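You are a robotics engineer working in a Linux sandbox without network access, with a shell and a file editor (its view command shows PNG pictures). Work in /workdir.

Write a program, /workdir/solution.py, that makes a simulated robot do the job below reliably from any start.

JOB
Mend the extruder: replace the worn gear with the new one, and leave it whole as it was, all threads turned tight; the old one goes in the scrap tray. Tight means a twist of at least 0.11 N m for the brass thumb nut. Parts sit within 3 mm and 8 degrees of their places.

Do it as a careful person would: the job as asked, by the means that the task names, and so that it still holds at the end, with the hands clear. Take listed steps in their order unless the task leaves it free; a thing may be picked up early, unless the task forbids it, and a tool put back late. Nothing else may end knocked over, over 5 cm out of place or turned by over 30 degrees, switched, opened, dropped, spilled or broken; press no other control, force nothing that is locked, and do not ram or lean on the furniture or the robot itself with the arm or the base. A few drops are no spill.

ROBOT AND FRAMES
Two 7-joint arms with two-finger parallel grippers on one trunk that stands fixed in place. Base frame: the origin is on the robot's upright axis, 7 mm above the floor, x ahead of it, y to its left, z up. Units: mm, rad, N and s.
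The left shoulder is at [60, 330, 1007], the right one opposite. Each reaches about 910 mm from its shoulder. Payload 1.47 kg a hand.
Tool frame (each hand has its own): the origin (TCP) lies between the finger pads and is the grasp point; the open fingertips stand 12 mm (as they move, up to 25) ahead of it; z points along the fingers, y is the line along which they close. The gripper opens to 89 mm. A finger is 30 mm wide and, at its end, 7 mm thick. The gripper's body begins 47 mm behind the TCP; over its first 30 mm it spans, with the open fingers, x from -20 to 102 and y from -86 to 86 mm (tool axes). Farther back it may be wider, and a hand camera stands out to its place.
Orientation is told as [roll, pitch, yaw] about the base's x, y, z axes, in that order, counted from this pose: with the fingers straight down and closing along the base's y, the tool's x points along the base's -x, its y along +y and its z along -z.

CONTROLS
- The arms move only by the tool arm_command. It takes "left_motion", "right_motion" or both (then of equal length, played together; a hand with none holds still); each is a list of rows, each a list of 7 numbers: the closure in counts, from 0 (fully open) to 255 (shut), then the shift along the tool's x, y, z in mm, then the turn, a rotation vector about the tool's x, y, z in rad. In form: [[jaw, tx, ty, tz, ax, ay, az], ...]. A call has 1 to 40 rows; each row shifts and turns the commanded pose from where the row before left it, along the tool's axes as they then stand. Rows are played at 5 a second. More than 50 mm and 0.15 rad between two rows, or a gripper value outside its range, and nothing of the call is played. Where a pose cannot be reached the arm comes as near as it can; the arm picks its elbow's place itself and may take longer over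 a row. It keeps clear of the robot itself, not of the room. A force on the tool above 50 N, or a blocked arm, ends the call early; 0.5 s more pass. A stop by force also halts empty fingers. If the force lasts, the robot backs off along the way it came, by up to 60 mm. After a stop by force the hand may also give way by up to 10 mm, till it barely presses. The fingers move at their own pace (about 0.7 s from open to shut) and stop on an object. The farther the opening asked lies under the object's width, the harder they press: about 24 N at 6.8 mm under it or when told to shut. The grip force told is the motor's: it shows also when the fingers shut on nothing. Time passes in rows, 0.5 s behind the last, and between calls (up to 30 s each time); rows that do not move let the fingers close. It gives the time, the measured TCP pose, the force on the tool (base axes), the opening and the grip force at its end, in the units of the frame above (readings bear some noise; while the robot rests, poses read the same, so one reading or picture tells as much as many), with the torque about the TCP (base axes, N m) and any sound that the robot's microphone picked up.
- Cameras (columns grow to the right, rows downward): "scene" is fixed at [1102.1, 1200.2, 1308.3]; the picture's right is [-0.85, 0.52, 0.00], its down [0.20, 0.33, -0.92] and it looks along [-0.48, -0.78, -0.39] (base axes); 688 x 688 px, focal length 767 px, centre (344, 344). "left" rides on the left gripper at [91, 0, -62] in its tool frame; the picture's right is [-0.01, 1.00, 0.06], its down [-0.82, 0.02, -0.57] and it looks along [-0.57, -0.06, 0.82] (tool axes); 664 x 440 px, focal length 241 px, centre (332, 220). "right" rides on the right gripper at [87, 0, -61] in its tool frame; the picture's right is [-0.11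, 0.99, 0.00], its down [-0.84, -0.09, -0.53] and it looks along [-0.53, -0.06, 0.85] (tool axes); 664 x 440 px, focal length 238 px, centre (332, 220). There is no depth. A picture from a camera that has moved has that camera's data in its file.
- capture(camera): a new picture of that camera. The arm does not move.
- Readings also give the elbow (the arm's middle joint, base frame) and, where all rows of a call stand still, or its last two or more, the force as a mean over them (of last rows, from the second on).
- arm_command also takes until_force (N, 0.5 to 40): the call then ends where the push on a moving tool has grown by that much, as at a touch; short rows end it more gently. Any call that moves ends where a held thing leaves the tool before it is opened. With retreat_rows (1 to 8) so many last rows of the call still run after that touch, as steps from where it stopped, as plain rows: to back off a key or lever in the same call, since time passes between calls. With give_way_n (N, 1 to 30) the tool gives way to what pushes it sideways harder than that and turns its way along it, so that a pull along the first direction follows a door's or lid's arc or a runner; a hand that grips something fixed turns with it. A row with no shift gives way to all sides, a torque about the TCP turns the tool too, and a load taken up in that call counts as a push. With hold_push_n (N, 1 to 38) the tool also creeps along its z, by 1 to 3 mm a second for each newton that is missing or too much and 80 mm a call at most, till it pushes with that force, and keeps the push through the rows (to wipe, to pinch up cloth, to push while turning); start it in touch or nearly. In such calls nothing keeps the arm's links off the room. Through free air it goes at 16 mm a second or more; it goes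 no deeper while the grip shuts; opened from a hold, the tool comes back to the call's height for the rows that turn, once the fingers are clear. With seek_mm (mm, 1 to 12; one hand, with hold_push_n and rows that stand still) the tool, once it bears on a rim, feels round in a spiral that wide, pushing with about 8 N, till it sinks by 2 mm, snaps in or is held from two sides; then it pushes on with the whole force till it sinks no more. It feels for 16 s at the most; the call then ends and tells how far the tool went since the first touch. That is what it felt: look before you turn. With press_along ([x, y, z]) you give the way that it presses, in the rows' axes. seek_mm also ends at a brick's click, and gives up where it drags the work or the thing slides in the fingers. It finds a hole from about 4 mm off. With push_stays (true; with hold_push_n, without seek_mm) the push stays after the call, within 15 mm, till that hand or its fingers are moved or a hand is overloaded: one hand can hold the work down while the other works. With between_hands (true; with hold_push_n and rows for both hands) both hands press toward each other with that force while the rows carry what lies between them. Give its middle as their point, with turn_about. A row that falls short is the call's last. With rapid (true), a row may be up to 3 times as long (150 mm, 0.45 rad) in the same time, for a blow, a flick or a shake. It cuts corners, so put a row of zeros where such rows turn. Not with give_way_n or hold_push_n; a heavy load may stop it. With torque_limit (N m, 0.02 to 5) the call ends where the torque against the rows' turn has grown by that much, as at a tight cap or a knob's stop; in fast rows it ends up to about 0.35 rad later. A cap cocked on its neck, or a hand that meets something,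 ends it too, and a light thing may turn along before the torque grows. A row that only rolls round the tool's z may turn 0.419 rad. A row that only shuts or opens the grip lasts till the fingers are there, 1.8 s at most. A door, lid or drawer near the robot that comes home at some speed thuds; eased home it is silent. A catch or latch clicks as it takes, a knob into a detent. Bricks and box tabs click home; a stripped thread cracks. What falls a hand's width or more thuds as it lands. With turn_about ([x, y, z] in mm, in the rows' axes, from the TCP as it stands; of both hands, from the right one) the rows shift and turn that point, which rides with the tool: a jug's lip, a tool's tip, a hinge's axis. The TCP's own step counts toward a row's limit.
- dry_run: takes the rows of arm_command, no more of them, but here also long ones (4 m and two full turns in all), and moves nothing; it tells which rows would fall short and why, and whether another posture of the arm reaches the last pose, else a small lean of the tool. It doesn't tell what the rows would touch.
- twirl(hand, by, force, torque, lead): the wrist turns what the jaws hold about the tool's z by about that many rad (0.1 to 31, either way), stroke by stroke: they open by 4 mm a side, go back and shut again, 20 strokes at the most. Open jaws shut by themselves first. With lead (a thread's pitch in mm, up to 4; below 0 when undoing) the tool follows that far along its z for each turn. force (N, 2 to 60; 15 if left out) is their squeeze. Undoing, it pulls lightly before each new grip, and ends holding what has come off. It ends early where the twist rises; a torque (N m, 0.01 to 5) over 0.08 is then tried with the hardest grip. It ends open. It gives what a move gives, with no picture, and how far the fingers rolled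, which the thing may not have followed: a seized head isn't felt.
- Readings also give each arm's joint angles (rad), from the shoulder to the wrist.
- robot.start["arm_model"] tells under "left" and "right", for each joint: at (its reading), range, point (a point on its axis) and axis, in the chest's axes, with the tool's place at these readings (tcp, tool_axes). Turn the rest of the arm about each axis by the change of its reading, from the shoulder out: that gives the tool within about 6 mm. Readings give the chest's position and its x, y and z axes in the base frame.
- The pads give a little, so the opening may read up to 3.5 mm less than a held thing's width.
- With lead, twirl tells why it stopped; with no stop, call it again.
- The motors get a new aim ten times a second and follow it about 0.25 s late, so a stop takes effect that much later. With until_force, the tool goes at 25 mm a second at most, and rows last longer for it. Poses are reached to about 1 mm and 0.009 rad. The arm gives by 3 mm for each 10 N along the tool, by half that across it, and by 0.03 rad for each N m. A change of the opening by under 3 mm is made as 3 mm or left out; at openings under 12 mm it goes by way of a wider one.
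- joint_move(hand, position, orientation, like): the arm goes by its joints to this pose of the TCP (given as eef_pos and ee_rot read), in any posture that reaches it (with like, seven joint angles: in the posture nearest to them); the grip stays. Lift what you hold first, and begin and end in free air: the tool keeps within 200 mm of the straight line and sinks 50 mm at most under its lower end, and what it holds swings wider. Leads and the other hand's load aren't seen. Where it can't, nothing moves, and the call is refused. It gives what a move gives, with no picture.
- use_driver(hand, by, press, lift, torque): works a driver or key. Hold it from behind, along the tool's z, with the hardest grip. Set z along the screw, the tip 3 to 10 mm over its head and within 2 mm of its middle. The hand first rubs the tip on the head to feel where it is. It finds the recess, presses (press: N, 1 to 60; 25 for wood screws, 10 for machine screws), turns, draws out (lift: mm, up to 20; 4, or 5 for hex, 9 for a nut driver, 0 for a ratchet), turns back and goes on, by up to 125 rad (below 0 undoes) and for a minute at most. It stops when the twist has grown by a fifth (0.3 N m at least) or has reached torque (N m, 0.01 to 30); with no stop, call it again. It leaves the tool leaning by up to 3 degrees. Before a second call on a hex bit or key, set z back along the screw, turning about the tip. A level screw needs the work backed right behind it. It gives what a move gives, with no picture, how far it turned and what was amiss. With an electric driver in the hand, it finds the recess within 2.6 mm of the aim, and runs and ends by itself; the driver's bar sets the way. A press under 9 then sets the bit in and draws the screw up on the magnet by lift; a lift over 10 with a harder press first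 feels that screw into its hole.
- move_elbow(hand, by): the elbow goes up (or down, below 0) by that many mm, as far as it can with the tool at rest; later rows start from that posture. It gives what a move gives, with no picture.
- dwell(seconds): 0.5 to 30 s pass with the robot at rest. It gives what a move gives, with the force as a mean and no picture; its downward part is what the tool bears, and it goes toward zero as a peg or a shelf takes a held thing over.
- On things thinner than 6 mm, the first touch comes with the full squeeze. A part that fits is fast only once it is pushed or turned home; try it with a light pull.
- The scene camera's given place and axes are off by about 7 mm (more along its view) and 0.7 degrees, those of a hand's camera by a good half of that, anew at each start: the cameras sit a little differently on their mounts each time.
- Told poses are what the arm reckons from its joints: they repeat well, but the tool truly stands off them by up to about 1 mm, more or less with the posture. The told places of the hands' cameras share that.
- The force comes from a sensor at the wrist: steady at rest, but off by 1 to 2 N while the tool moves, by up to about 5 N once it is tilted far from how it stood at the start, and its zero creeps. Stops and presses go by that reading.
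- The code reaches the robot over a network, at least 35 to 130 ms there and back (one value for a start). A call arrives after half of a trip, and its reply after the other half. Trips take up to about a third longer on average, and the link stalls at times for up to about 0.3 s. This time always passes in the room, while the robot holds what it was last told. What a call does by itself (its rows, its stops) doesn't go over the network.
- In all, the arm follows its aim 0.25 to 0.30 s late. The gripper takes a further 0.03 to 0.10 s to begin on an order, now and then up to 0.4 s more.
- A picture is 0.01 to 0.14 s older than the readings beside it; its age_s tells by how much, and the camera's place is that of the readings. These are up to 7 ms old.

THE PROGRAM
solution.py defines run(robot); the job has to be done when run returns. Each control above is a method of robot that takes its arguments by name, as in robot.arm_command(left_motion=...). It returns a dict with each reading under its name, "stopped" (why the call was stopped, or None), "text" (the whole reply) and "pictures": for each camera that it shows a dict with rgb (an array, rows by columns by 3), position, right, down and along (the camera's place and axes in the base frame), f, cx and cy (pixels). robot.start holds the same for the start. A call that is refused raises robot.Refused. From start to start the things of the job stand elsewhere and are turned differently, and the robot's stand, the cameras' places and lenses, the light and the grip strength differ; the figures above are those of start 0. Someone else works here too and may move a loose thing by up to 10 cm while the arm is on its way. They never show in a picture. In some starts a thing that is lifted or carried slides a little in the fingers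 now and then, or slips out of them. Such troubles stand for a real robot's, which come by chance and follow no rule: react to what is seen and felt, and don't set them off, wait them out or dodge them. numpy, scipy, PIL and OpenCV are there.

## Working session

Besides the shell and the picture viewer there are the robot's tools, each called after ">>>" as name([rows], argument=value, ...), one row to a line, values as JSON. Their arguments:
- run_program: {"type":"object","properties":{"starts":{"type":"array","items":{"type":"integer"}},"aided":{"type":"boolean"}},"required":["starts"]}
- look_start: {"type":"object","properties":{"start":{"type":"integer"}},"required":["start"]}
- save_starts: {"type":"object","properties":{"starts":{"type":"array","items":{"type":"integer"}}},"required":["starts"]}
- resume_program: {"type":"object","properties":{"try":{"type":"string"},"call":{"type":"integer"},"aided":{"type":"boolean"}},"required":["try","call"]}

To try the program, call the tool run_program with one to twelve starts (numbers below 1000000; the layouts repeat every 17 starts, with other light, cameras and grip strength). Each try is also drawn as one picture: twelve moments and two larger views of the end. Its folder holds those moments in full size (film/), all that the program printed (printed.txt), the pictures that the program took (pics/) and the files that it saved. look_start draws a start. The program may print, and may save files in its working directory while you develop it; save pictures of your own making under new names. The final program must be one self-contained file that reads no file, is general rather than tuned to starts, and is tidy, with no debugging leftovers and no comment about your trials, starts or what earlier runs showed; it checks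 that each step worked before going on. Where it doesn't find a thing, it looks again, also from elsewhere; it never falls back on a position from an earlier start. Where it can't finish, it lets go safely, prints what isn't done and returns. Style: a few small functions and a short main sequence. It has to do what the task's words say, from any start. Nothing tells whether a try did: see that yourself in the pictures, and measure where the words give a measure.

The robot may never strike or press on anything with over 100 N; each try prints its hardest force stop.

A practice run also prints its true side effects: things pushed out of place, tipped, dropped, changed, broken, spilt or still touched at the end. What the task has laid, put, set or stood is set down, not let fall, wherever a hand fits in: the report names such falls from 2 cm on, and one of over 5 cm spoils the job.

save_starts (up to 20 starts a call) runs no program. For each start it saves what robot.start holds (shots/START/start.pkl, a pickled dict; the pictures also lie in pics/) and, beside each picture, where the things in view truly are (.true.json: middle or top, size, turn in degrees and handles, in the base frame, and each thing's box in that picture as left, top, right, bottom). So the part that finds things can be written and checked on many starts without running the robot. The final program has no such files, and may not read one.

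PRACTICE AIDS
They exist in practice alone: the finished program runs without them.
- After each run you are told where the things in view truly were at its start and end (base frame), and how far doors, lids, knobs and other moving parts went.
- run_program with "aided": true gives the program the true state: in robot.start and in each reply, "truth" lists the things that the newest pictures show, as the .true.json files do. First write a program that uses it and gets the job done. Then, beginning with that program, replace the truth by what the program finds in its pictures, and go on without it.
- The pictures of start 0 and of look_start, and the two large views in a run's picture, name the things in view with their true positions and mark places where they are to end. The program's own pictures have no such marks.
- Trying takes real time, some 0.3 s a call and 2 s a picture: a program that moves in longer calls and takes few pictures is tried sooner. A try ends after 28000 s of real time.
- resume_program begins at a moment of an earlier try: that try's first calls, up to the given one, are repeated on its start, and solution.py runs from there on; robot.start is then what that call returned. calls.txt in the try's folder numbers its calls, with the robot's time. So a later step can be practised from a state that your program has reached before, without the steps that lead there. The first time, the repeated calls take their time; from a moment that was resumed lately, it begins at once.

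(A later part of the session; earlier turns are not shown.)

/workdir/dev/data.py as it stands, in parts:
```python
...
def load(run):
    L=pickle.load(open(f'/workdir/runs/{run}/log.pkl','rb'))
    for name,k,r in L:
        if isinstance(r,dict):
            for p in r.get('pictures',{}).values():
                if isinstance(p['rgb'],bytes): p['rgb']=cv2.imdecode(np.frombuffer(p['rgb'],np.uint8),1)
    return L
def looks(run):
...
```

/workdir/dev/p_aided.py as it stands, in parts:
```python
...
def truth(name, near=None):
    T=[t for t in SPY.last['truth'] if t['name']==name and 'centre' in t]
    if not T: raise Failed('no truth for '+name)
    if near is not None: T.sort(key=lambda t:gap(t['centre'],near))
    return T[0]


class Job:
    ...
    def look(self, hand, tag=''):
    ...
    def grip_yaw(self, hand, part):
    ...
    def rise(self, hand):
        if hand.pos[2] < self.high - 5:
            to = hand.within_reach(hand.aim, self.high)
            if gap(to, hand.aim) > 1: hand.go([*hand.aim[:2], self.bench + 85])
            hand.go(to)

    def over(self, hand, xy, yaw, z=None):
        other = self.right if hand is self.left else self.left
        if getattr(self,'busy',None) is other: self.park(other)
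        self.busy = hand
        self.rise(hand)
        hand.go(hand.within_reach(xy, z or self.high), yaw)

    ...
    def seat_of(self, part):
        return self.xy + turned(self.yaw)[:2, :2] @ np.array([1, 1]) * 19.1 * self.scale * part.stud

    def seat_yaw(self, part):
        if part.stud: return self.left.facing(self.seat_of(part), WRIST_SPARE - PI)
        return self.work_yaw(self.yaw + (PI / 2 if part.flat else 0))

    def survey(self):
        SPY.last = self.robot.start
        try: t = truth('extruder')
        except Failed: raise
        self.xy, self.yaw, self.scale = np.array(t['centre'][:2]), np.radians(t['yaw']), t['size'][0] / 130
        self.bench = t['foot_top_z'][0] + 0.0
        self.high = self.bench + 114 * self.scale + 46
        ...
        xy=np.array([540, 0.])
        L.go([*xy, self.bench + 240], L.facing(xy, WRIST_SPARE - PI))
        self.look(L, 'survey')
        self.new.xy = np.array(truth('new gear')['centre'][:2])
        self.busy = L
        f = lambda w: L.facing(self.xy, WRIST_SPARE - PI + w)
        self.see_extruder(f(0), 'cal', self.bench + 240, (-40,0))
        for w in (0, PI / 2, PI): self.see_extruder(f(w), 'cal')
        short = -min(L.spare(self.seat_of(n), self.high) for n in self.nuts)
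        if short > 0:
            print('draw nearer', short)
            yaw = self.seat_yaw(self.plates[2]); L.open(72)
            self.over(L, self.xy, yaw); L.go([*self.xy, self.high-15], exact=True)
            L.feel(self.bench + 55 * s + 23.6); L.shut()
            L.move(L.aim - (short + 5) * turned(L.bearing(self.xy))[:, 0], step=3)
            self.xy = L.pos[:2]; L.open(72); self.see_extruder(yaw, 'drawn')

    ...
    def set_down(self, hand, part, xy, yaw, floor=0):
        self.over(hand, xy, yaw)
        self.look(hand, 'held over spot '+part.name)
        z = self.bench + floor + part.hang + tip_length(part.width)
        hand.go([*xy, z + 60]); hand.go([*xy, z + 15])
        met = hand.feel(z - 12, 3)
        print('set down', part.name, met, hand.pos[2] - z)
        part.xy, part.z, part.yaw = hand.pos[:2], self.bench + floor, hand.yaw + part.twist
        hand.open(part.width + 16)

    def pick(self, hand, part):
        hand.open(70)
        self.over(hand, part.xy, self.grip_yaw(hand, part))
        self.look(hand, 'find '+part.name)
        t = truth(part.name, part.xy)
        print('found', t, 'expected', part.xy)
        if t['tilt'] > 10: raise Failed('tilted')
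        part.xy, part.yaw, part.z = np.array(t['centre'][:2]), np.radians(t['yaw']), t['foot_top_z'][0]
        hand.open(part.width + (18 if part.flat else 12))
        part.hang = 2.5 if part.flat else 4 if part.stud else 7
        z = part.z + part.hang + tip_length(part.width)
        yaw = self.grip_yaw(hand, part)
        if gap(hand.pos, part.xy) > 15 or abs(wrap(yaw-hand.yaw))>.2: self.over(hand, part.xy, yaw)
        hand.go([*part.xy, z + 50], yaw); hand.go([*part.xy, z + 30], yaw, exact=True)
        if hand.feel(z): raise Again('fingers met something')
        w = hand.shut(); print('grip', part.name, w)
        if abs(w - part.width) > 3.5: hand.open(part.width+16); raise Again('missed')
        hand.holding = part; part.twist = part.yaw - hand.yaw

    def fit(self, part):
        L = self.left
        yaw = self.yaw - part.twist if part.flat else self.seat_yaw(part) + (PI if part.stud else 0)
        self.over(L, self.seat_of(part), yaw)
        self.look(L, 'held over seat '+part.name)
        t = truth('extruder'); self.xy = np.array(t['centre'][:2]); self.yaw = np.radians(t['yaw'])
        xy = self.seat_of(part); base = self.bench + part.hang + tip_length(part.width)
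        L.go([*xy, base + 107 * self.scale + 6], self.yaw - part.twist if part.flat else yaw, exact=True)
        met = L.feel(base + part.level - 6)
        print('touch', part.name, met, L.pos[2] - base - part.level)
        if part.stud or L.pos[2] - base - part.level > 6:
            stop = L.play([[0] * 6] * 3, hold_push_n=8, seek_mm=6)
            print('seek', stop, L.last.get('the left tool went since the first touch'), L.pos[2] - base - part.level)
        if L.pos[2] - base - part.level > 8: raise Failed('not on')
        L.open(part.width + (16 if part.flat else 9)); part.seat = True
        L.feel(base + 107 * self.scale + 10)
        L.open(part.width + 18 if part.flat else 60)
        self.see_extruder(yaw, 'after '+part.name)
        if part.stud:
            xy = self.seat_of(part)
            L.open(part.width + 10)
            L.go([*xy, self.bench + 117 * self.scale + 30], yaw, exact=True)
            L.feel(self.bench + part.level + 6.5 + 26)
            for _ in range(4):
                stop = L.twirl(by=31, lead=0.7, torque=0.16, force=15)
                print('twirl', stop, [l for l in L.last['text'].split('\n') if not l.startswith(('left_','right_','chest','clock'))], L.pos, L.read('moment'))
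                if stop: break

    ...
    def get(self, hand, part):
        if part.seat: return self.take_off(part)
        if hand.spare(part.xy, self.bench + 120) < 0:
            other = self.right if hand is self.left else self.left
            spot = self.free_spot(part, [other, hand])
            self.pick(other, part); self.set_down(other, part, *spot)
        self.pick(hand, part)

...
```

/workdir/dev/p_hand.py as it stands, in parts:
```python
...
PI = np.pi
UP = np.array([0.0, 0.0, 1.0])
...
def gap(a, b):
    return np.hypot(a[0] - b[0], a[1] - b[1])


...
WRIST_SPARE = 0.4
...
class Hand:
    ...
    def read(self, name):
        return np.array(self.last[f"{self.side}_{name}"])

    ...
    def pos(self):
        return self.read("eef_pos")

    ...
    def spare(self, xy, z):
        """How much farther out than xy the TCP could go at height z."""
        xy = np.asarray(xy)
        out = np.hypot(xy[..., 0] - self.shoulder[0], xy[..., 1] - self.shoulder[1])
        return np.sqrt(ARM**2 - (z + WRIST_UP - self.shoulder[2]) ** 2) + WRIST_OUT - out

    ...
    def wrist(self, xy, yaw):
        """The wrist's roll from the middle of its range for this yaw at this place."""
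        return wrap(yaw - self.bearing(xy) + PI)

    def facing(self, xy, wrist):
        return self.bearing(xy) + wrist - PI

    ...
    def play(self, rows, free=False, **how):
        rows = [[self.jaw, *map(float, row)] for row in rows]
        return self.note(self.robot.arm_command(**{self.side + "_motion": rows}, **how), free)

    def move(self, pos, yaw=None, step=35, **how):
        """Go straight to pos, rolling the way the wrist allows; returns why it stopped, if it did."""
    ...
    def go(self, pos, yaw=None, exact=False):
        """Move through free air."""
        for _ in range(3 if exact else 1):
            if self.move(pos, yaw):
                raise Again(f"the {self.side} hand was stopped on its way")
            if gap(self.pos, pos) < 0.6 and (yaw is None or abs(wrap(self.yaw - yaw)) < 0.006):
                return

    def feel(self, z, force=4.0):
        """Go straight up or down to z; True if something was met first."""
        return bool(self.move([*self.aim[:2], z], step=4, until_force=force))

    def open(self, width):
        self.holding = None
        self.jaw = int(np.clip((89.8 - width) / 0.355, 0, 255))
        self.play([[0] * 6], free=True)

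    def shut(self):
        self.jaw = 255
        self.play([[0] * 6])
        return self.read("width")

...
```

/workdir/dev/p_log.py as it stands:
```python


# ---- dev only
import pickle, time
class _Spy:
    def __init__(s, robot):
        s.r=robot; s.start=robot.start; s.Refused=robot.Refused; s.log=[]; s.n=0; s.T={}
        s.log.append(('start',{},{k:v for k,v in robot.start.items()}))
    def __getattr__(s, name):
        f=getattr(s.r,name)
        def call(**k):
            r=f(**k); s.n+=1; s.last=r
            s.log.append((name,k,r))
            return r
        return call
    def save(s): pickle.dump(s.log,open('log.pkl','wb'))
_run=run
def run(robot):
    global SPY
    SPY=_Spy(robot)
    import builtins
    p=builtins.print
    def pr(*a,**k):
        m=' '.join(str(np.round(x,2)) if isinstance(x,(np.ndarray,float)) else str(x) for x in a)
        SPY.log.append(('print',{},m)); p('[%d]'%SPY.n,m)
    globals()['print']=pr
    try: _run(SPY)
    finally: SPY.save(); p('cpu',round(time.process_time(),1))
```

View /workdir/out/a.png

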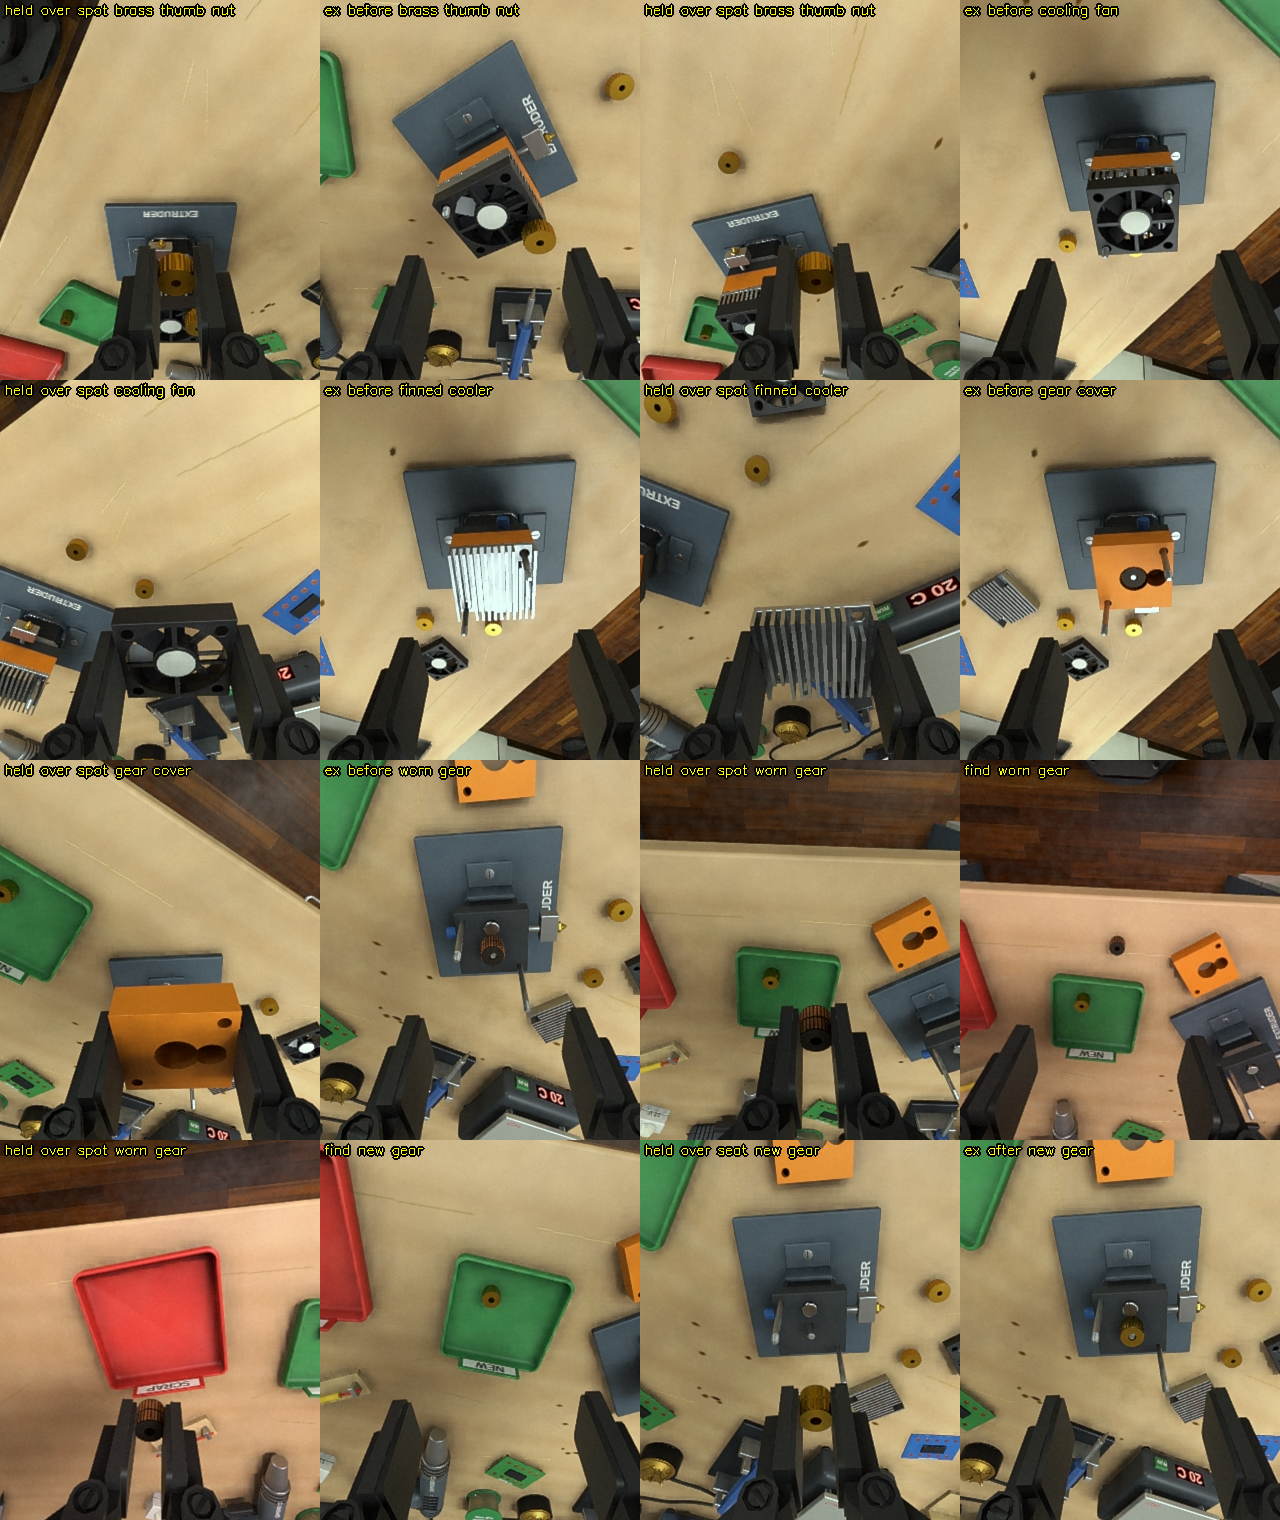

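View /workdir/out/b.png

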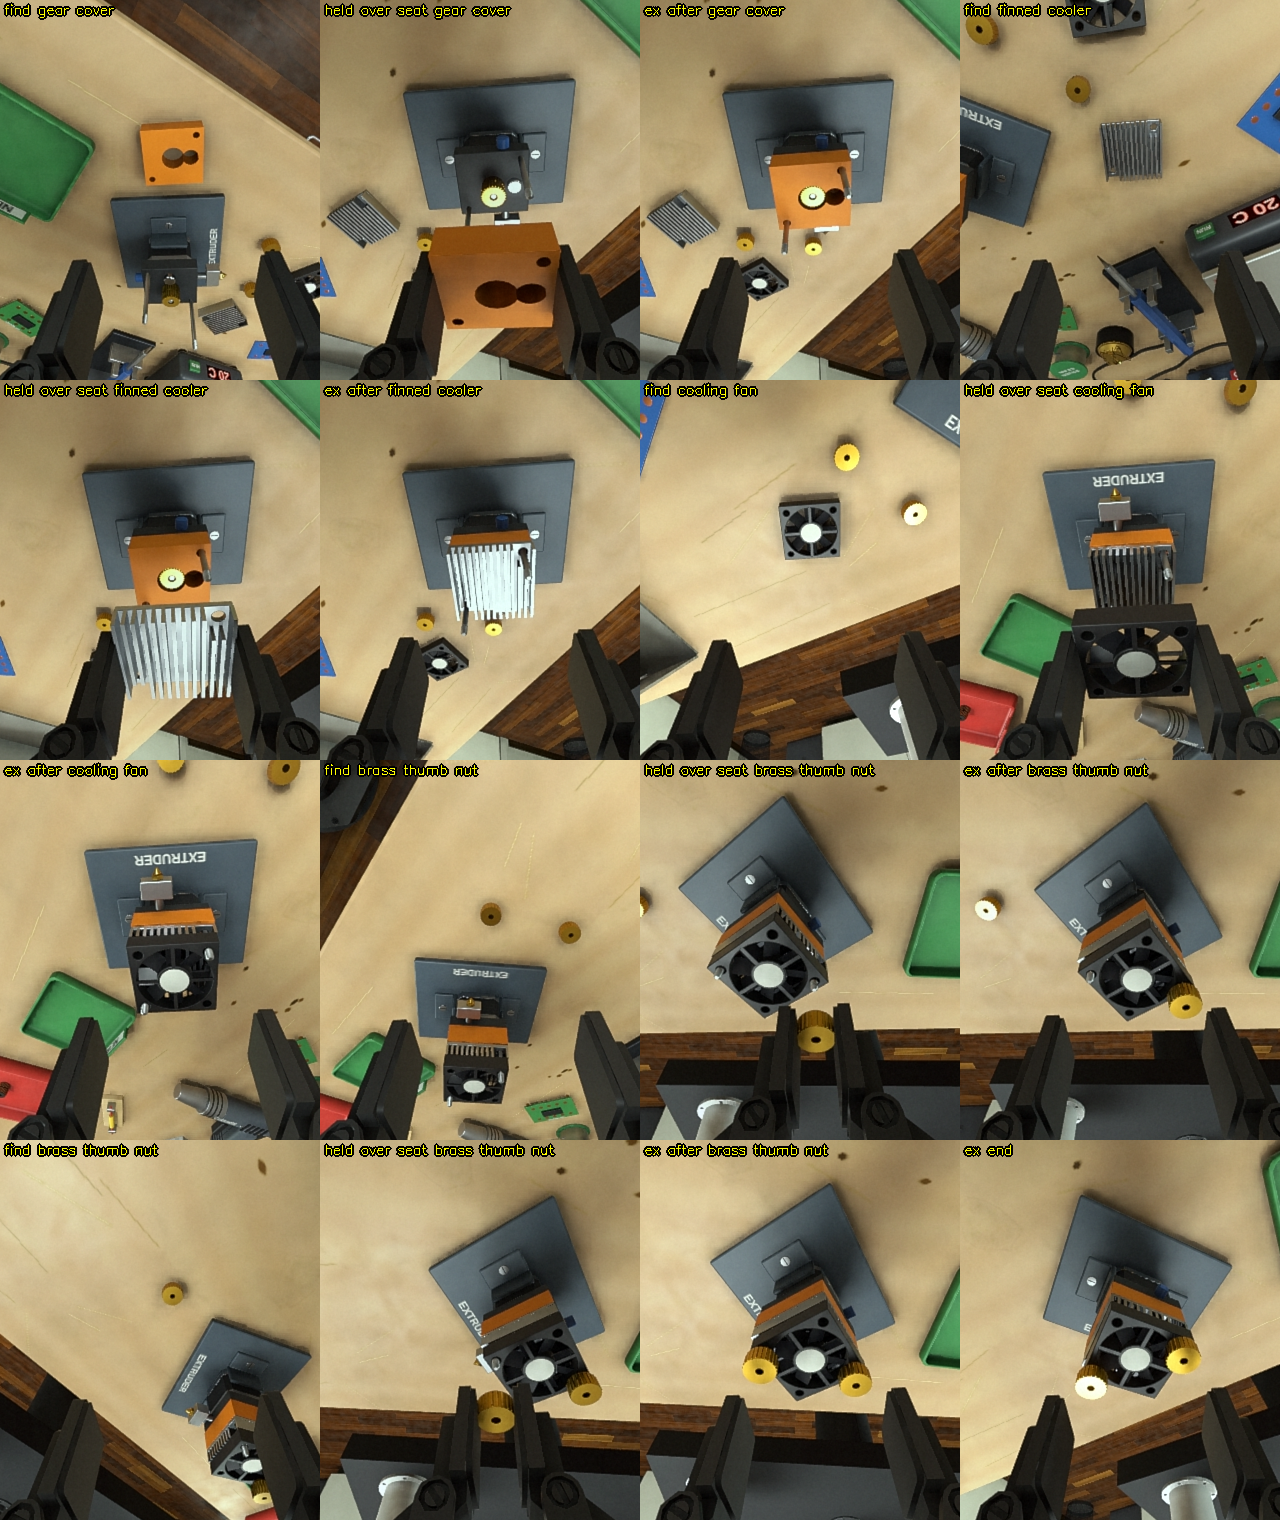

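```bash
cd /workdir; python3 - <<'E'
s=open('dev/p_aided.py').read()
s=s.replace("""        short = -min(L.spare(""","""        nut=max(self.nuts,key=lambda n:L.spare(self.seat_of(n), self.high))
        self.over(L,self.seat_of(nut),self.seat_yaw(nut)); L.shut()
        met=L.feel(self.bench+113*s+15,3); print('nut top',met,L.pos[2]-self.bench-113.3*s,s,L.read('ft_force'))
        self.rise(L)
        short = -min(L.spare(""")
s=s.replace("""        hand.open(part.width + 16)

    def pick""","""        hand.open(part.width + 16)
        hand.go(hand.aim + 45 * UP)
        self.look(hand, 'laid '+part.name)

    def pick""")
s=s.replace("""        hand.go([*part.xy, z + 50], yaw); hand.go([*part.xy, z + 30], yaw, exact=True)
""","""        for _ in range(3):
            hand.go([*part.xy, z + 45], yaw)
            self.look(hand, 'close '+part.name)
            t = truth(part.name, part.xy)
            moved = gap(t['centre'], part.xy)
            part.xy, part.yaw = np.array(t['centre'][:2]), np.radians(t['yaw'])
            if moved < 3: break
            print('MOVED', t); yaw = self.grip_yaw(hand, part); self.over(hand, part.xy, yaw)
        hand.go([*part.xy, z + 30], yaw, exact=True)
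""")
s=s.replace("""        hand.open(70)
        self.over(hand, part.xy, self.grip_yaw(hand, part))
""","""        hand.open(70)
        if hand is self.right and not getattr(self,'rcal',0):
            self.rcal=1
            for w in (WRIST_SPARE-PI, WRIST_SPARE-PI/2, WRIST_SPARE):
                self.over(hand, part.xy, hand.facing(part.xy, -w)); self.look(hand,'rcal '+part.name)
        self.over(hand, part.xy, self.grip_yaw(hand, part))
""")
s=s.replace("""        if part.stud or L.pos[2] - base - part.level > 6:
""","""        self.look(L, 'touch '+part.name)
        if L.pos[2] - base - part.level > 5.5:
""")
s=s.replace("""        L.open(part.width + (16 if part.flat else 9)); part.seat = True
""","""        if part.stud:
            z0=L.pos[2]
            n=int((L.wrist(xy,L.yaw)+PI-WRIST_SPARE)/0.3)
            stop=L.play([[0,0,0,0,0,0.3]]*n, hold_push_n=4)
            print('first turn',n*0.3,stop,L.pos[2]-z0,L.read('ft_force'))
            met=L.feel(z0+2.5,7); print('pull',met,L.pos[2]-z0,L.read('ft_force'))
            L.move([*L.aim[:2],z0])
        L.open(part.width + (16 if part.flat else 9)); part.seat = True
""")
s=s.replace("""        self.look(hand, 'find '+part.name)
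        t = truth(part.name, part.xy)
""","""        self.look(hand, 'find '+part.name)
        t = truth(part.name, part.xy)
""")
open('dev/p_aided.py','w').write(s)
s=open('dev/p_log.py').read()
s=s.replace("""    def save(s): pickle.dump(s.log,open('log.pkl','wb'))""","""    def save(s):
        for n,k,r in s.log:
            if isinstance(r,dict):
                for p in r.get('pictures',{}).values():
                    if not isinstance(p['rgb'],bytes): p['rgb']=cv2.imencode('.webp',p['rgb'],[cv2.IMWRITE_WEBP_QUALITY,101])[1].tobytes()
        pickle.dump(s.log,open('log.pkl','wb'))""")
s=s.replace("""            s.log.append((name,k,r))
""","""            s.log.append((name,k,r))
            for key in r:
                if any(w in key for w in ('sound','heard','micro')): print('SOUND',key,r[key])
""")
open('dev/p_log.py','w').write(s)
E
cat dev/p_hand.py dev/p_aided.py dev/p_log.py > solution.py
python3 - <<'E'
import sys,time; sys.path.insert(0,'dev')
from data import *
L=load('012_start8')
keys=set()
for n,k,r in L:
    if isinstance(r,dict): keys|=set(r)
print(keys)
st,K=looks('012_start8')
im=K[3]['pic']['rgb']; t=time.time(); b=cv2.imencode('.webp',im,[cv2.IMWRITE_WEBP_QUALITY,101])[1]; print(len(b),time.time()-t,(cv2.imdecode(b,1)==im).all())
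E
df -h /workdir | tail -1
```

```text
{'strokes', 'stopped in row 6 (right hand)', 'right_ee_rot', 'right_ft_force', 'right_moment', "right joints allow a turn about the tool's z of", 'right_grip_force', 'stopped', 'left_ft_force', 'stopped in row 3 (left hand)', 'right_joint angles', 'pictures', 'stopped in row 11 (left hand)', 'right_mean force', 'truth', 'clock', 'arm_model', 'right_width', 'stopped in row 8 (left hand)', 'chest position', 'left_grip_force', 'left_joint angles', 'left_mean force', 'right_elbow', 'stopped in row 5 (left hand)', 'chest axes', 'taken', "left joints allow a turn about the tool's z of", 'right_eef_pos', 'fingers rolled', 'left_eef_pos', 'stopped in row 6 (left hand)', 'stopped in row 15 (left hand)', 'left_width', 'text', 'left_moment', 'left_elbow', 'the left tool went since the first touch', 'left_ee_rot'}
284438 0.1403510570526123 True
/dev/vda        252G  1.7G   80G   3% /
```

>>> run_program(starts=[0,1,3,4,6,7], aided=true)

```text
start 0: the program ran to its end; ended at 935 s after 320 calls; force stops 0; side effects: none; picture: runs/013_start0/film.png
truly, at the start (base frame, mm): extruder middle [623.0, 396.0, 907.0], turned -89.0 degrees; new gear middle [636.0, -90.0, 865.0], turned -30.0 degrees; gear cover middle [623.0, 396.0, 922.0], turned -89.0 degrees; finned cooler middle [623.0, 396.0, 936.0], turned -89.0 degrees; cooling fan middle [623.0, 396.0, 948.0], turned -89.0 degrees; brass thumb nut middle [604.0, 415.0, 961.0], turned 116.0 degrees; brass thumb nut middle [643.0, 378.0, 961.0], turned 53.0 degrees; scrap tray top [616.0, 90.0, 857.0], turned -101.0 degrees; scrap tray middle [616.0, 90.0, 874.0], turned -101.0 degrees; spares tray middle [631.0, -77.0, 868.0], turned -103.0 degrees
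truly, at the end (base frame, mm): extruder middle [618.0, 396.0, 907.0], turned -88.0 degrees; gear cover middle [619.0, 396.0, 922.0], turned -88.0 degrees; finned cooler middle [619.0, 396.0, 936.0], turned -87.0 degrees; cooling fan middle [618.0, 396.0, 948.0], turned -88.0 degrees; brass thumb nut middle [599.0, 414.0, 960.0], turned -133.0 degrees; brass thumb nut middle [638.0, 378.0, 960.0], turned 161.0 degrees; worn gear middle [616.0, 90.0, 865.0], turned -178.0 degrees; scrap tray top [616.0, 89.0, 857.0], turned -101.0 degrees
truly, parts that move: hot air gun trigger slides from 0 (shut) to 9 (open) mm: -0 at the start, -0 to -0 on the way, -0 at the end; reflow hot plate start key slides from 0 (shut) to 3 (open) mm: -0 at the start, -0 to -0 on the way, -0 at the end; brass wool slides from 0 (shut) to 10 (open) mm: -0 at the start, -0 to -0 on the way, -0 at the end
, -0.4, -0.8] -1.72
[210] LOOK ex after gear cover
[213] LOOK find finned cooler
[213] found {'name': 'finned cooler', 'centre': [591.0, 235.0, 859.0], 'size': [50.0, 50.0, 12.0], 'yaw': 162.0, 'tilt': 0, 'foot_top_z': [853.0, 865.0]} expected [592.4 235.3]
[216] LOOK close finned cooler
[219] grip finned cooler 49.9
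[222] LOOK held over seat finned cooler
[225] touch finned cooler True -0.12
[226] LOOK touch finned cooler
[232] LOOK ex after finned cooler
[235] LOOK find cooling fan
[235] found {'name': 'cooling fan', 'centre': [719.0, 276.0, 859.0], 'size': [50.0, 50.0, 11.0], 'yaw': 108.0, 'tilt': 0, 'foot_top_z': [853.0, 864.0]} expected [720.2 275.7]
[238] LOOK close cooling fan
[241] grip cooling fan 49.9
[244] LOOK held over seat cooling fan
[246] touch cooling fan True -0.22
[247] LOOK touch cooling fan
[253] LOOK ex after cooling fan
[256] LOOK find brass thumb nut
[256] found {'name': 'brass thumb nut', 'centre': [591.0, 292.0, 860.0], 'size': [17.0, 17.0, 13.0], 'yaw': -85.0, 'tilt': 0, 'foot_top_z': [853.0, 866.0]} expected [591.7 292.2]
[259] LOOK close brass thumb nut
[262] grip brass thumb nut 17.3
[265] LOOK held over seat brass thumb nut
[267] touch brass thumb nut True 3.67
[268] LOOK touch brass thumb nut
[269] first turn 3.0 None -0.1 [3.8 1.2 2.8]
[270] pull False -0.1 [5.6 1.5 1.1]
[277] LOOK ex after brass thumb nut
[283] twirl  ['fingers rolled: 18.85', 'strokes: 7'] [639.4 377.5 984.4] [ 0.07 -0.04  0.01]
[284] twirl the twist at the wrist rose to the torque asked for ['fingers rolled: 13.474', 'strokes: 7', 'stopped: the twist at the wrist rose to the torque asked for'] [640.2 376.8 983.8] [-0.02 -0.03  0.01]
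[288] LOOK find brass thumb nut
[288] found {'name': 'brass thumb nut', 'centre': [656.0, 292.0, 860.0], 'size': [17.0, 17.0, 13.0], 'yaw': -7.0, 'tilt': 0, 'foot_top_z': [853.0, 866.0]} expected [656.4 291.8]
[291] LOOK close brass thumb nut
[294] grip brass thumb nut 17.3
[297] LOOK held over seat brass thumb nut
[299] touch brass thumb nut True 3.27
[300] LOOK touch brass thumb nut
[301] first turn 3.0 None -0.5 [2.5 0.  3.8]
[302] pull False -0.5 [ 3.8  0.4 -0.1]
[309] LOOK ex after brass thumb nut
[314] twirl  ['fingers rolled: 18.85', 'strokes: 7'] [600.1 413.5 984.8] [ 0.1  -0.05  0.01]
[315] twirl the twist at the wrist rose to the torque asked for ['fingers rolled: 13.474', 'strokes: 7', 'stopped: the twist at the wrist rose to the torque asked for'] [599.4 413.8 983.3] [-0.01  0.02  0.  ]
[319] LOOK ex end
cpu 11.6

start 1: the program crashed; ended at 566 s after 188 calls; force stops 0; side effects: ph spares is still touched; picture: runs/013_start1/film.png
truly, at the start (base frame, mm): extruder middle [573.0, 242.0, 922.0], turned -94.0 degrees; new gear middle [583.0, -117.0, 880.0], turned 140.0 degrees; gear cover middle [573.0, 242.0, 936.0], turned -94.0 degrees; finned cooler middle [573.0, 242.0, 951.0], turned -94.0 degrees; cooling fan middle [573.0, 242.0, 962.0], turned -94.0 degrees; brass thumb nut middle [556.0, 262.0, 974.0], turned -94.0 degrees; brass thumb nut middle [591.0, 221.0, 974.0], turned 66.0 degrees; scrap tray top [568.0, 60.0, 873.0], turned -96.0 degrees; scrap tray middle [568.0, 60.0, 889.0], turned -96.0 degrees
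truly, at the end (base frame, mm): extruder middle [573.0, 241.0, 922.0], turned -95.0 degrees; new gear middle [630.0, -97.0, 880.0], turned 140.0 degrees; gear cover middle [552.0, 404.0, 877.0], turned 56.0 degrees; finned cooler middle [640.0, 372.0, 875.0], turned 72.0 degrees; cooling fan middle [680.0, 139.0, 874.0], turned 135.0 degrees; brass thumb nut middle [504.0, 332.0, 875.0], turned 32.0 degrees; brass thumb nut middle [577.0, 348.0, 875.0], turned -36.0 degrees; worn gear middle [568.0, 60.0, 880.0], turned -180.0 degrees; scrap tray top [568.0, 60.0, 873.0], turned -96.0 degrees; spares tray middle [595.0, -93.0, 883.0], turned -78.0 degrees; sleeved wire on its holder middle [768.0, -94.0, 879.0], turned -117.0 degrees; scrap tray middle [568.0, 60.0, 889.0], turned -96.0 degrees; twelve volt lamp module middle [824.0, -144.0, 886.0], turned -93.0 degrees; hot air gun trigger middle [831.0, 22.0, 887.0], slid to -0.0 (shut 0.0, open 9.0); five volt counter module middle [846.0, -216.0, 882.0], turned -116.0 degrees; hot air gun middle [814.0, 18.0, 887.0], turned -84.0 degrees
truly, parts that move: hot air gun trigger slides from 0 (shut) to 9 (open) mm: -0 at the start, -0 to -0 on the way, -0 at the end; reflow hot plate start key slides from 0 (shut) to 3 (open) mm: -0 at the start, -0 to -0 on the way, -0 at the end; brass wool slides from 0 (shut) to 10 (open) mm: -0 at the start, -0 to -0 on the way, -0 at the end
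r [552. 404.] 17.7 -0.59
[106] LOOK held over spot gear cover
[109] set down gear cover True 1.23
[112] LOOK laid gear cover
[116] LOOK ex before worn gear
[120] grip worn gear 14.8 [-0.3 -0.3  0.4]
[124] LOOK held over spot worn gear
[127] set down worn gear True -0.57
[130] LOOK laid worn gear
[130] spot new gear [488. 164.] 17.35 0.46
[135] LOOK rcal new gear
[137] LOOK rcal new gear
[139] LOOK rcal new gear
[141] LOOK find new gear
[141] found {'name': 'new gear', 'centre': [583.0, -117.0, 880.0], 'size': [15.0, 15.0, 15.0], 'yaw': 140.0, 'tilt': 0, 'foot_top_z': [872.0, 888.0]} expected [ 583. -117.]
[145] LOOK close new gear
[148] grip new gear 0.0
[149] AGAIN missed
[149] spot new gear [488. 164.] 17.35 0.46
[153] LOOK find new gear
[153] found {'name': 'new gear', 'centre': [628.0, -98.0, 880.0], 'size': [15.0, 15.0, 15.0], 'yaw': 139.0, 'tilt': 0, 'foot_top_z': [872.0, 888.0]} expected [ 583. -117.]
[157] LOOK close new gear
[160] AGAIN fingers met something
[160] spot new gear [488. 164.] 17.35 0.46
[164] LOOK find new gear
[164] found {'name': 'new gear', 'centre': [629.0, -98.0, 880.0], 'size': [15.0, 15.0, 15.0], 'yaw': 139.0, 'tilt': 0, 'foot_top_z': [872.0, 888.0]} expected [628. -98.]
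[167] LOOK close new gear
[170] AGAIN fingers met something
[170] spot new gear [480. 172.] 17.76 0.47
[174] LOOK find new gear
[174] found {'name': 'new gear', 'centre': [629.0, -98.0, 880.0], 'size': [15.0, 15.0, 15.0], 'yaw': 139.0, 'tilt': 0, 'foot_top_z': [872.0, 888.0]} expected [629. -98.]
[177] LOOK close new gear
[179] AGAIN fingers met something
[179] spot new gear [480. 172.] 17.76 0.47
[183] LOOK find new gear
[183] found {'name': 'new gear', 'centre': [629.0, -98.0, 880.0], 'size': [15.0, 15.0, 15.0], 'yaw': 139.0, 'tilt': 0, 'foot_top_z': [872.0, 888.0]} expected [629. -98.]
[186] LOOK close new gear
[188] AGAIN fingers met something
cpu 7.9
Traceback (most recent call last):
  File "solution.py", line 526, in run
    try: _run(SPY)
         ~~~~^^^^^
  File "solution.py", line 490, in run
    for p in [j.new] + j.plates[::-1] + j.nuts: j.retry(lambda: j.back(p))
                                                ~~~~~~~^^^^^^^^^^^^^^^^^^^
  File "solution.py", line 453, in retry
    raise Failed('too many')
<run_path>.Failed: too many

start 3: the program crashed; ended at 560 s after 202 calls; force stops 0; side effects: ph spares is still touched; picture: runs/013_start3/film.png
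truly, at the start (base frame, mm): extruder middle [619.0, 115.0, 922.0], turned -105.0 degrees; new gear middle [543.0, -65.0, 881.0], turned -125.0 degrees; gear cover middle [619.0, 115.0, 936.0], turned -105.0 degrees; finned cooler middle [619.0, 115.0, 950.0], turned -105.0 degrees; cooling fan middle [619.0, 115.0, 961.0], turned -105.0 degrees; brass thumb nut middle [606.0, 137.0, 974.0], turned 142.0 degrees; brass thumb nut middle [632.0, 92.0, 973.0], turned 151.0 degrees; scrap tray top [599.0, -230.0, 874.0], turned -86.0 degrees; spares tray middle [568.0, -48.0, 885.0], turned -63.0 degrees; scrap tray middle [599.0, -230.0, 891.0], turned -86.0 degrees
truly, at the end (base frame, mm): extruder middle [619.0, 115.0, 922.0], turned -105.0 degrees; new gear middle [544.0, -65.0, 881.0], turned -125.0 degrees; gear cover middle [520.0, 60.0, 878.0], turned 122.0 degrees; finned cooler middle [544.0, 284.0, 876.0], turned 147.0 degrees; cooling fan middle [648.0, 276.0, 875.0], turned 166.0 degrees; brass thumb nut middle [656.0, 211.0, 876.0], turned 42.0 degrees; brass thumb nut middle [552.0, 211.0, 876.0], turned 113.0 degrees; worn gear middle [599.0, -231.0, 882.0], turned -163.0 degrees; scrap tray top [599.0, -230.0, 874.0], turned -86.0 degrees; spares tray middle [568.0, -48.0, 885.0], turned -63.0 degrees; scrap tray middle [599.0, -230.0, 891.0], turned -86.0 degrees; kit board middle [827.0, -21.0, 875.0], turned -142.0 degrees; sleeved wire on its holder middle [748.0, -312.0, 880.0], turned -44.0 degrees; hot air gun trigger middle [851.0, -177.0, 888.0], slid to -0.0 (shut 0.0, open 9.0); hot air gun middle [833.0, -179.0, 888.0], turned -91.0 degrees; soldering iron rest middle [861.0, 128.0, 895.0], turned -91.0 degrees
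truly, parts that move: reflow hot plate start key slides from 0 (shut) to 3 (open) mm: -0 at the start, -0 to -0 on the way, -0 at the end; hot air gun trigger slides from 0 (shut) to 9 (open) mm: -0 at the start, -0 to -0 on the way, -0 at the end; brass wool slides from 0 (shut) to 10 (open) mm: -0 at the start, -0 to -0 on the way, -0 at the end
ar 14.3 [ 0.9 -0.6 -0.1]
[119] spot worn gear [512. 148.] 17.86 -6.27
[122] LOOK held over spot worn gear
[125] set down worn gear True -0.55
[128] LOOK laid worn gear
[133] LOOK rcal worn gear
[135] LOOK rcal worn gear
[137] LOOK rcal worn gear
[139] LOOK find worn gear
[139] found {'name': 'worn gear', 'centre': [512.0, 147.0, 877.0], 'size': [15.0, 15.0, 15.0], 'yaw': -179.0, 'tilt': 0, 'foot_top_z': [870.0, 885.0]} expected [512.8 147.7]
[142] LOOK close worn gear
[145] grip worn gear 14.3
[148] LOOK held over spot worn gear
[151] set down worn gear True 0.85
[154] LOOK laid worn gear
[159] LOOK find new gear
[159] found {'name': 'new gear', 'centre': [543.0, -65.0, 881.0], 'size': [15.0, 15.0, 15.0], 'yaw': -125.0, 'tilt': 0, 'foot_top_z': [874.0, 889.0]} expected [543. -65.]
[163] LOOK close new gear
[165] AGAIN fingers met something
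[169] LOOK find new gear
[169] found {'name': 'new gear', 'centre': [543.0, -65.0, 881.0], 'size': [15.0, 15.0, 15.0], 'yaw': -125.0, 'tilt': 0, 'foot_top_z': [874.0, 889.0]} expected [543. -65.]
[172] LOOK close new gear
[174] AGAIN fingers met something
[178] LOOK find new gear
[178] found {'name': 'new gear', 'centre': [543.0, -65.0, 881.0], 'size': [15.0, 15.0, 15.0], 'yaw': -125.0, 'tilt': 0, 'foot_top_z': [874.0, 889.0]} expected [543. -65.]
[181] LOOK close new gear
[183] AGAIN fingers met something
[187] LOOK find new gear
[187] found {'name': 'new gear', 'centre': [543.0, -65.0, 881.0], 'size': [15.0, 15.0, 15.0], 'yaw': -125.0, 'tilt': 0, 'foot_top_z': [874.0, 889.0]} expected [543. -65.]
[190] LOOK close new gear
[193] AGAIN fingers met something
[197] LOOK find new gear
[197] found {'name': 'new gear', 'centre': [543.0, -65.0, 881.0], 'size': [15.0, 15.0, 15.0], 'yaw': -125.0, 'tilt': 0, 'foot_top_z': [874.0, 889.0]} expected [543. -65.]
[200] LOOK close new gear
[202] AGAIN fingers met something
cpu 7.8
Traceback (most recent call last):
  File "solution.py", line 526, in run
    try: _run(SPY)
         ~~~~^^^^^
  File "solution.py", line 490, in run
    for p in [j.new] + j.plates[::-1] + j.nuts: j.retry(lambda: j.back(p))
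                                                ~~~~~~~^^^^^^^^^^^^^^^^^^^
  File "solution.py", line 453, in retry
    raise Failed('too many')
<run_path>.Failed: too many

start 4: the program ran to its end; ended at 888 s after 332 calls; force stops 0; side effects: none; picture: runs/013_start4/film.png
truly, at the start (base frame, mm): extruder middle [617.0, 193.0, 915.0], turned 180.0 degrees; new gear middle [622.0, -88.0, 875.0], turned -28.0 degrees; gear cover middle [617.0, 193.0, 929.0], turned 180.0 degrees; finned cooler middle [617.0, 193.0, 942.0], turned 180.0 degrees; cooling fan middle [617.0, 193.0, 953.0], turned 180.0 degrees; brass thumb nut middle [635.0, 211.0, 965.0], turned -73.0 degrees; brass thumb nut middle [599.0, 176.0, 965.0], turned 104.0 degrees; scrap tray top [561.0, -288.0, 868.0], turned -86.0 degrees; spares tray middle [620.0, -99.0, 878.0], turned -87.0 degrees; scrap tray middle [561.0, -288.0, 885.0], turned -86.0 degrees
truly, at the end (base frame, mm): extruder middle [616.0, 193.0, 915.0], turned -180.0 degrees; gear cover middle [617.0, 194.0, 929.0], turned -180.0 degrees; finned cooler middle [616.0, 192.0, 942.0], turned 180.0 degrees; cooling fan middle [616.0, 193.0, 953.0], turned 180.0 degrees; brass thumb nut middle [634.0, 211.0, 964.0], turned 66.0 degrees; brass thumb nut middle [599.0, 175.0, 964.0], turned 92.0 degrees; worn gear middle [561.0, -288.0, 876.0], turned -16.0 degrees; scrap tray top [561.0, -288.0, 868.0], turned -86.0 degrees; scrap tray middle [561.0, -288.0, 885.0], turned -86.0 degrees; extruder leaflet middle [649.0, 578.0, 996.0], turned -93.0 degrees
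truly, parts that move: reflow hot plate start key slides from 0 (shut) to 3 (open) mm: -0 at the start, -0 to -0 on the way, -0 at the end; hot air gun trigger slides from 0 (shut) to 9 (open) mm: -0 at the start, -0 to -0 on the way, -0 at the end; brass wool slides from 0 (shut) to 10 (open) mm: -0 at the start, -0 to -0 on the way, -0 at the end
K touch gear cover
[221] LOOK ex after gear cover
[224] LOOK find finned cooler
[224] found {'name': 'finned cooler', 'centre': [640.0, 20.0, 870.0], 'size': [47.0, 47.0, 11.0], 'yaw': 85.0, 'tilt': 0, 'foot_top_z': [864.0, 876.0]} expected [640.1  20. ]
[227] LOOK close finned cooler
[230] grip finned cooler 46.7
[233] LOOK held over seat finned cooler
[236] touch finned cooler True 0.92
[237] LOOK touch finned cooler
[243] LOOK ex after finned cooler
[246] LOOK find cooling fan
[246] found {'name': 'cooling fan', 'centre': [568.0, 44.0, 869.0], 'size': [47.0, 47.0, 10.0], 'yaw': 143.0, 'tilt': 0, 'foot_top_z': [864.0, 875.0]} expected [567.3  44.1]
[249] LOOK close cooling fan
[252] grip cooling fan 46.7
[255] LOOK held over seat cooling fan
[257] touch cooling fan True -0.64
[258] LOOK touch cooling fan
[264] LOOK ex after cooling fan
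[267] LOOK find brass thumb nut
[267] found {'name': 'brass thumb nut', 'centre': [592.0, 92.0, 870.0], 'size': [16.0, 16.0, 12.0], 'yaw': 1.0, 'tilt': 0, 'foot_top_z': [864.0, 876.0]} expected [592.3  92.5]
[270] LOOK close brass thumb nut
[273] grip brass thumb nut 15.9
[276] LOOK held over seat brass thumb nut
[278] touch brass thumb nut True 2.79
[279] LOOK touch brass thumb nut
[280] first turn 3.0 None -0.5 [-4.3  2.1  5.5]
[281] pull False -0.5 [-2.4  1.7  1.4]
[288] LOOK ex after brass thumb nut
[293] twirl  ['fingers rolled: 18.85', 'strokes: 7'] [598.4 175.4 988.3] [-0.05 -0.01  0.  ]
[294] twirl the twist at the wrist rose to the torque asked for ['fingers rolled: 9.477', 'strokes: 6', 'stopped: the twist at the wrist rose to the torque asked for'] [598.  175.2 987. ] [-0.01  0.   -0.01]
[298] LOOK find brass thumb nut
[298] found {'name': 'brass thumb nut', 'centre': [656.0, 91.0, 870.0], 'size': [16.0, 16.0, 12.0], 'yaw': 23.0, 'tilt': 0, 'foot_top_z': [864.0, 876.0]} expected [655.7  91.8]
[301] LOOK close brass thumb nut
[306] grip brass thumb nut 15.9
[309] LOOK held over seat brass thumb nut
[311] touch brass thumb nut True 3.69
[312] LOOK touch brass thumb nut
[313] first turn 3.0 None -0.4 [-0.9  0.4  2.6]
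[314] pull False -0.4 [ 0.8 -0.2 -1.6]
[321] LOOK ex after brass thumb nut
[326] twirl  ['fingers rolled: 19.024', 'strokes: 7'] [634.6 211.  989.3] [-0.04  0.   -0.01]
[327] twirl the twist at the wrist rose to the torque asked for ['fingers rolled: 12.619', 'strokes: 7', 'stopped: the twist at the wrist rose to the torque asked for'] [633.8 211.1 988.8] [-0.03  0.06 -0.01]
[331] LOOK ex end
cpu 12.7

start 6: the program crashed; ended at 5 s after 3 calls; force stops 0; side effects: none; picture: runs/013_start6/film.png
truly, at the start (base frame, mm): extruder middle [576.0, 132.0, 914.0], turned -57.0 degrees; new gear middle [545.0, -54.0, 875.0], turned -57.0 degrees; gear cover middle [576.0, 132.0, 928.0], turned -57.0 degrees; finned cooler middle [576.0, 132.0, 942.0], turned -57.0 degrees; cooling fan middle [576.0, 132.0, 953.0], turned -57.0 degrees; brass thumb nut middle [551.0, 137.0, 964.0], turned -57.0 degrees; brass thumb nut middle [601.0, 127.0, 965.0], turned -94.0 degrees; scrap tray top [566.0, -225.0, 868.0], turned -102.0 degrees; spares tray middle [537.0, -66.0, 879.0], turned -81.0 degrees; scrap tray middle [566.0, -225.0, 883.0], turned -102.0 degrees
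truly, at the end (base frame, mm): 
[3] LOOK survey
cpu 1.0
Traceback (most recent call last):
  File "solution.py", line 526, in run
    try: _run(SPY)
         ~~~~^^^^^
  File "solution.py", line 487, in run
    j.survey()
    ~~~~~~~~^^
  File "solution.py", line 329, in survey
    self.new.xy = np.array(truth('new gear')['centre'][:2])
                           ~~~~~^^^^^^^^^^^^
  File "solution.py", line 191, in truth
    if not T: raise Failed('no truth for '+name)
              ^^^^^^^^^^^^^^^^^^^^^^^^^^^^^^^^^^
<run_path>.Failed: no truth for new gear

start 7: the program crashed; ended at 6 s after 3 calls; force stops 0; side effects: none; picture: runs/013_start7/film.png
truly, at the start (base frame, mm): extruder middle [630.0, 172.0, 915.0], turned -68.0 degrees; new gear middle [577.0, -51.0, 876.0], turned -29.0 degrees; gear cover middle [630.0, 172.0, 929.0], turned -68.0 degrees; finned cooler middle [630.0, 172.0, 943.0], turned -68.0 degrees; cooling fan middle [630.0, 172.0, 953.0], turned -68.0 degrees; brass thumb nut middle [607.0, 182.0, 965.0], turned -68.0 degrees; brass thumb nut middle [654.0, 162.0, 966.0], turned 19.0 degrees; scrap tray top [550.0, -247.0, 868.0], turned -71.0 degrees; spares tray middle [596.0, -67.0, 879.0], turned -118.0 degrees; scrap tray middle [550.0, -247.0, 884.0], turned -71.0 degrees
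truly, at the end (base frame, mm): 
[3] LOOK survey
cpu 1.1
Traceback (most recent call last):
  File "solution.py", line 526, in run
    try: _run(SPY)
         ~~~~^^^^^
  File "solution.py", line 487, in run
    j.survey()
    ~~~~~~~~^^
  File "solution.py", line 329, in survey
    self.new.xy = np.array(truth('new gear')['centre'][:2])
                           ~~~~~^^^^^^^^^^^^
  File "solution.py", line 191, in truth
    if not T: raise Failed('no truth for '+name)
              ^^^^^^^^^^^^^^^^^^^^^^^^^^^^^^^^^^
<run_path>.Failed: no truth for new gear
```

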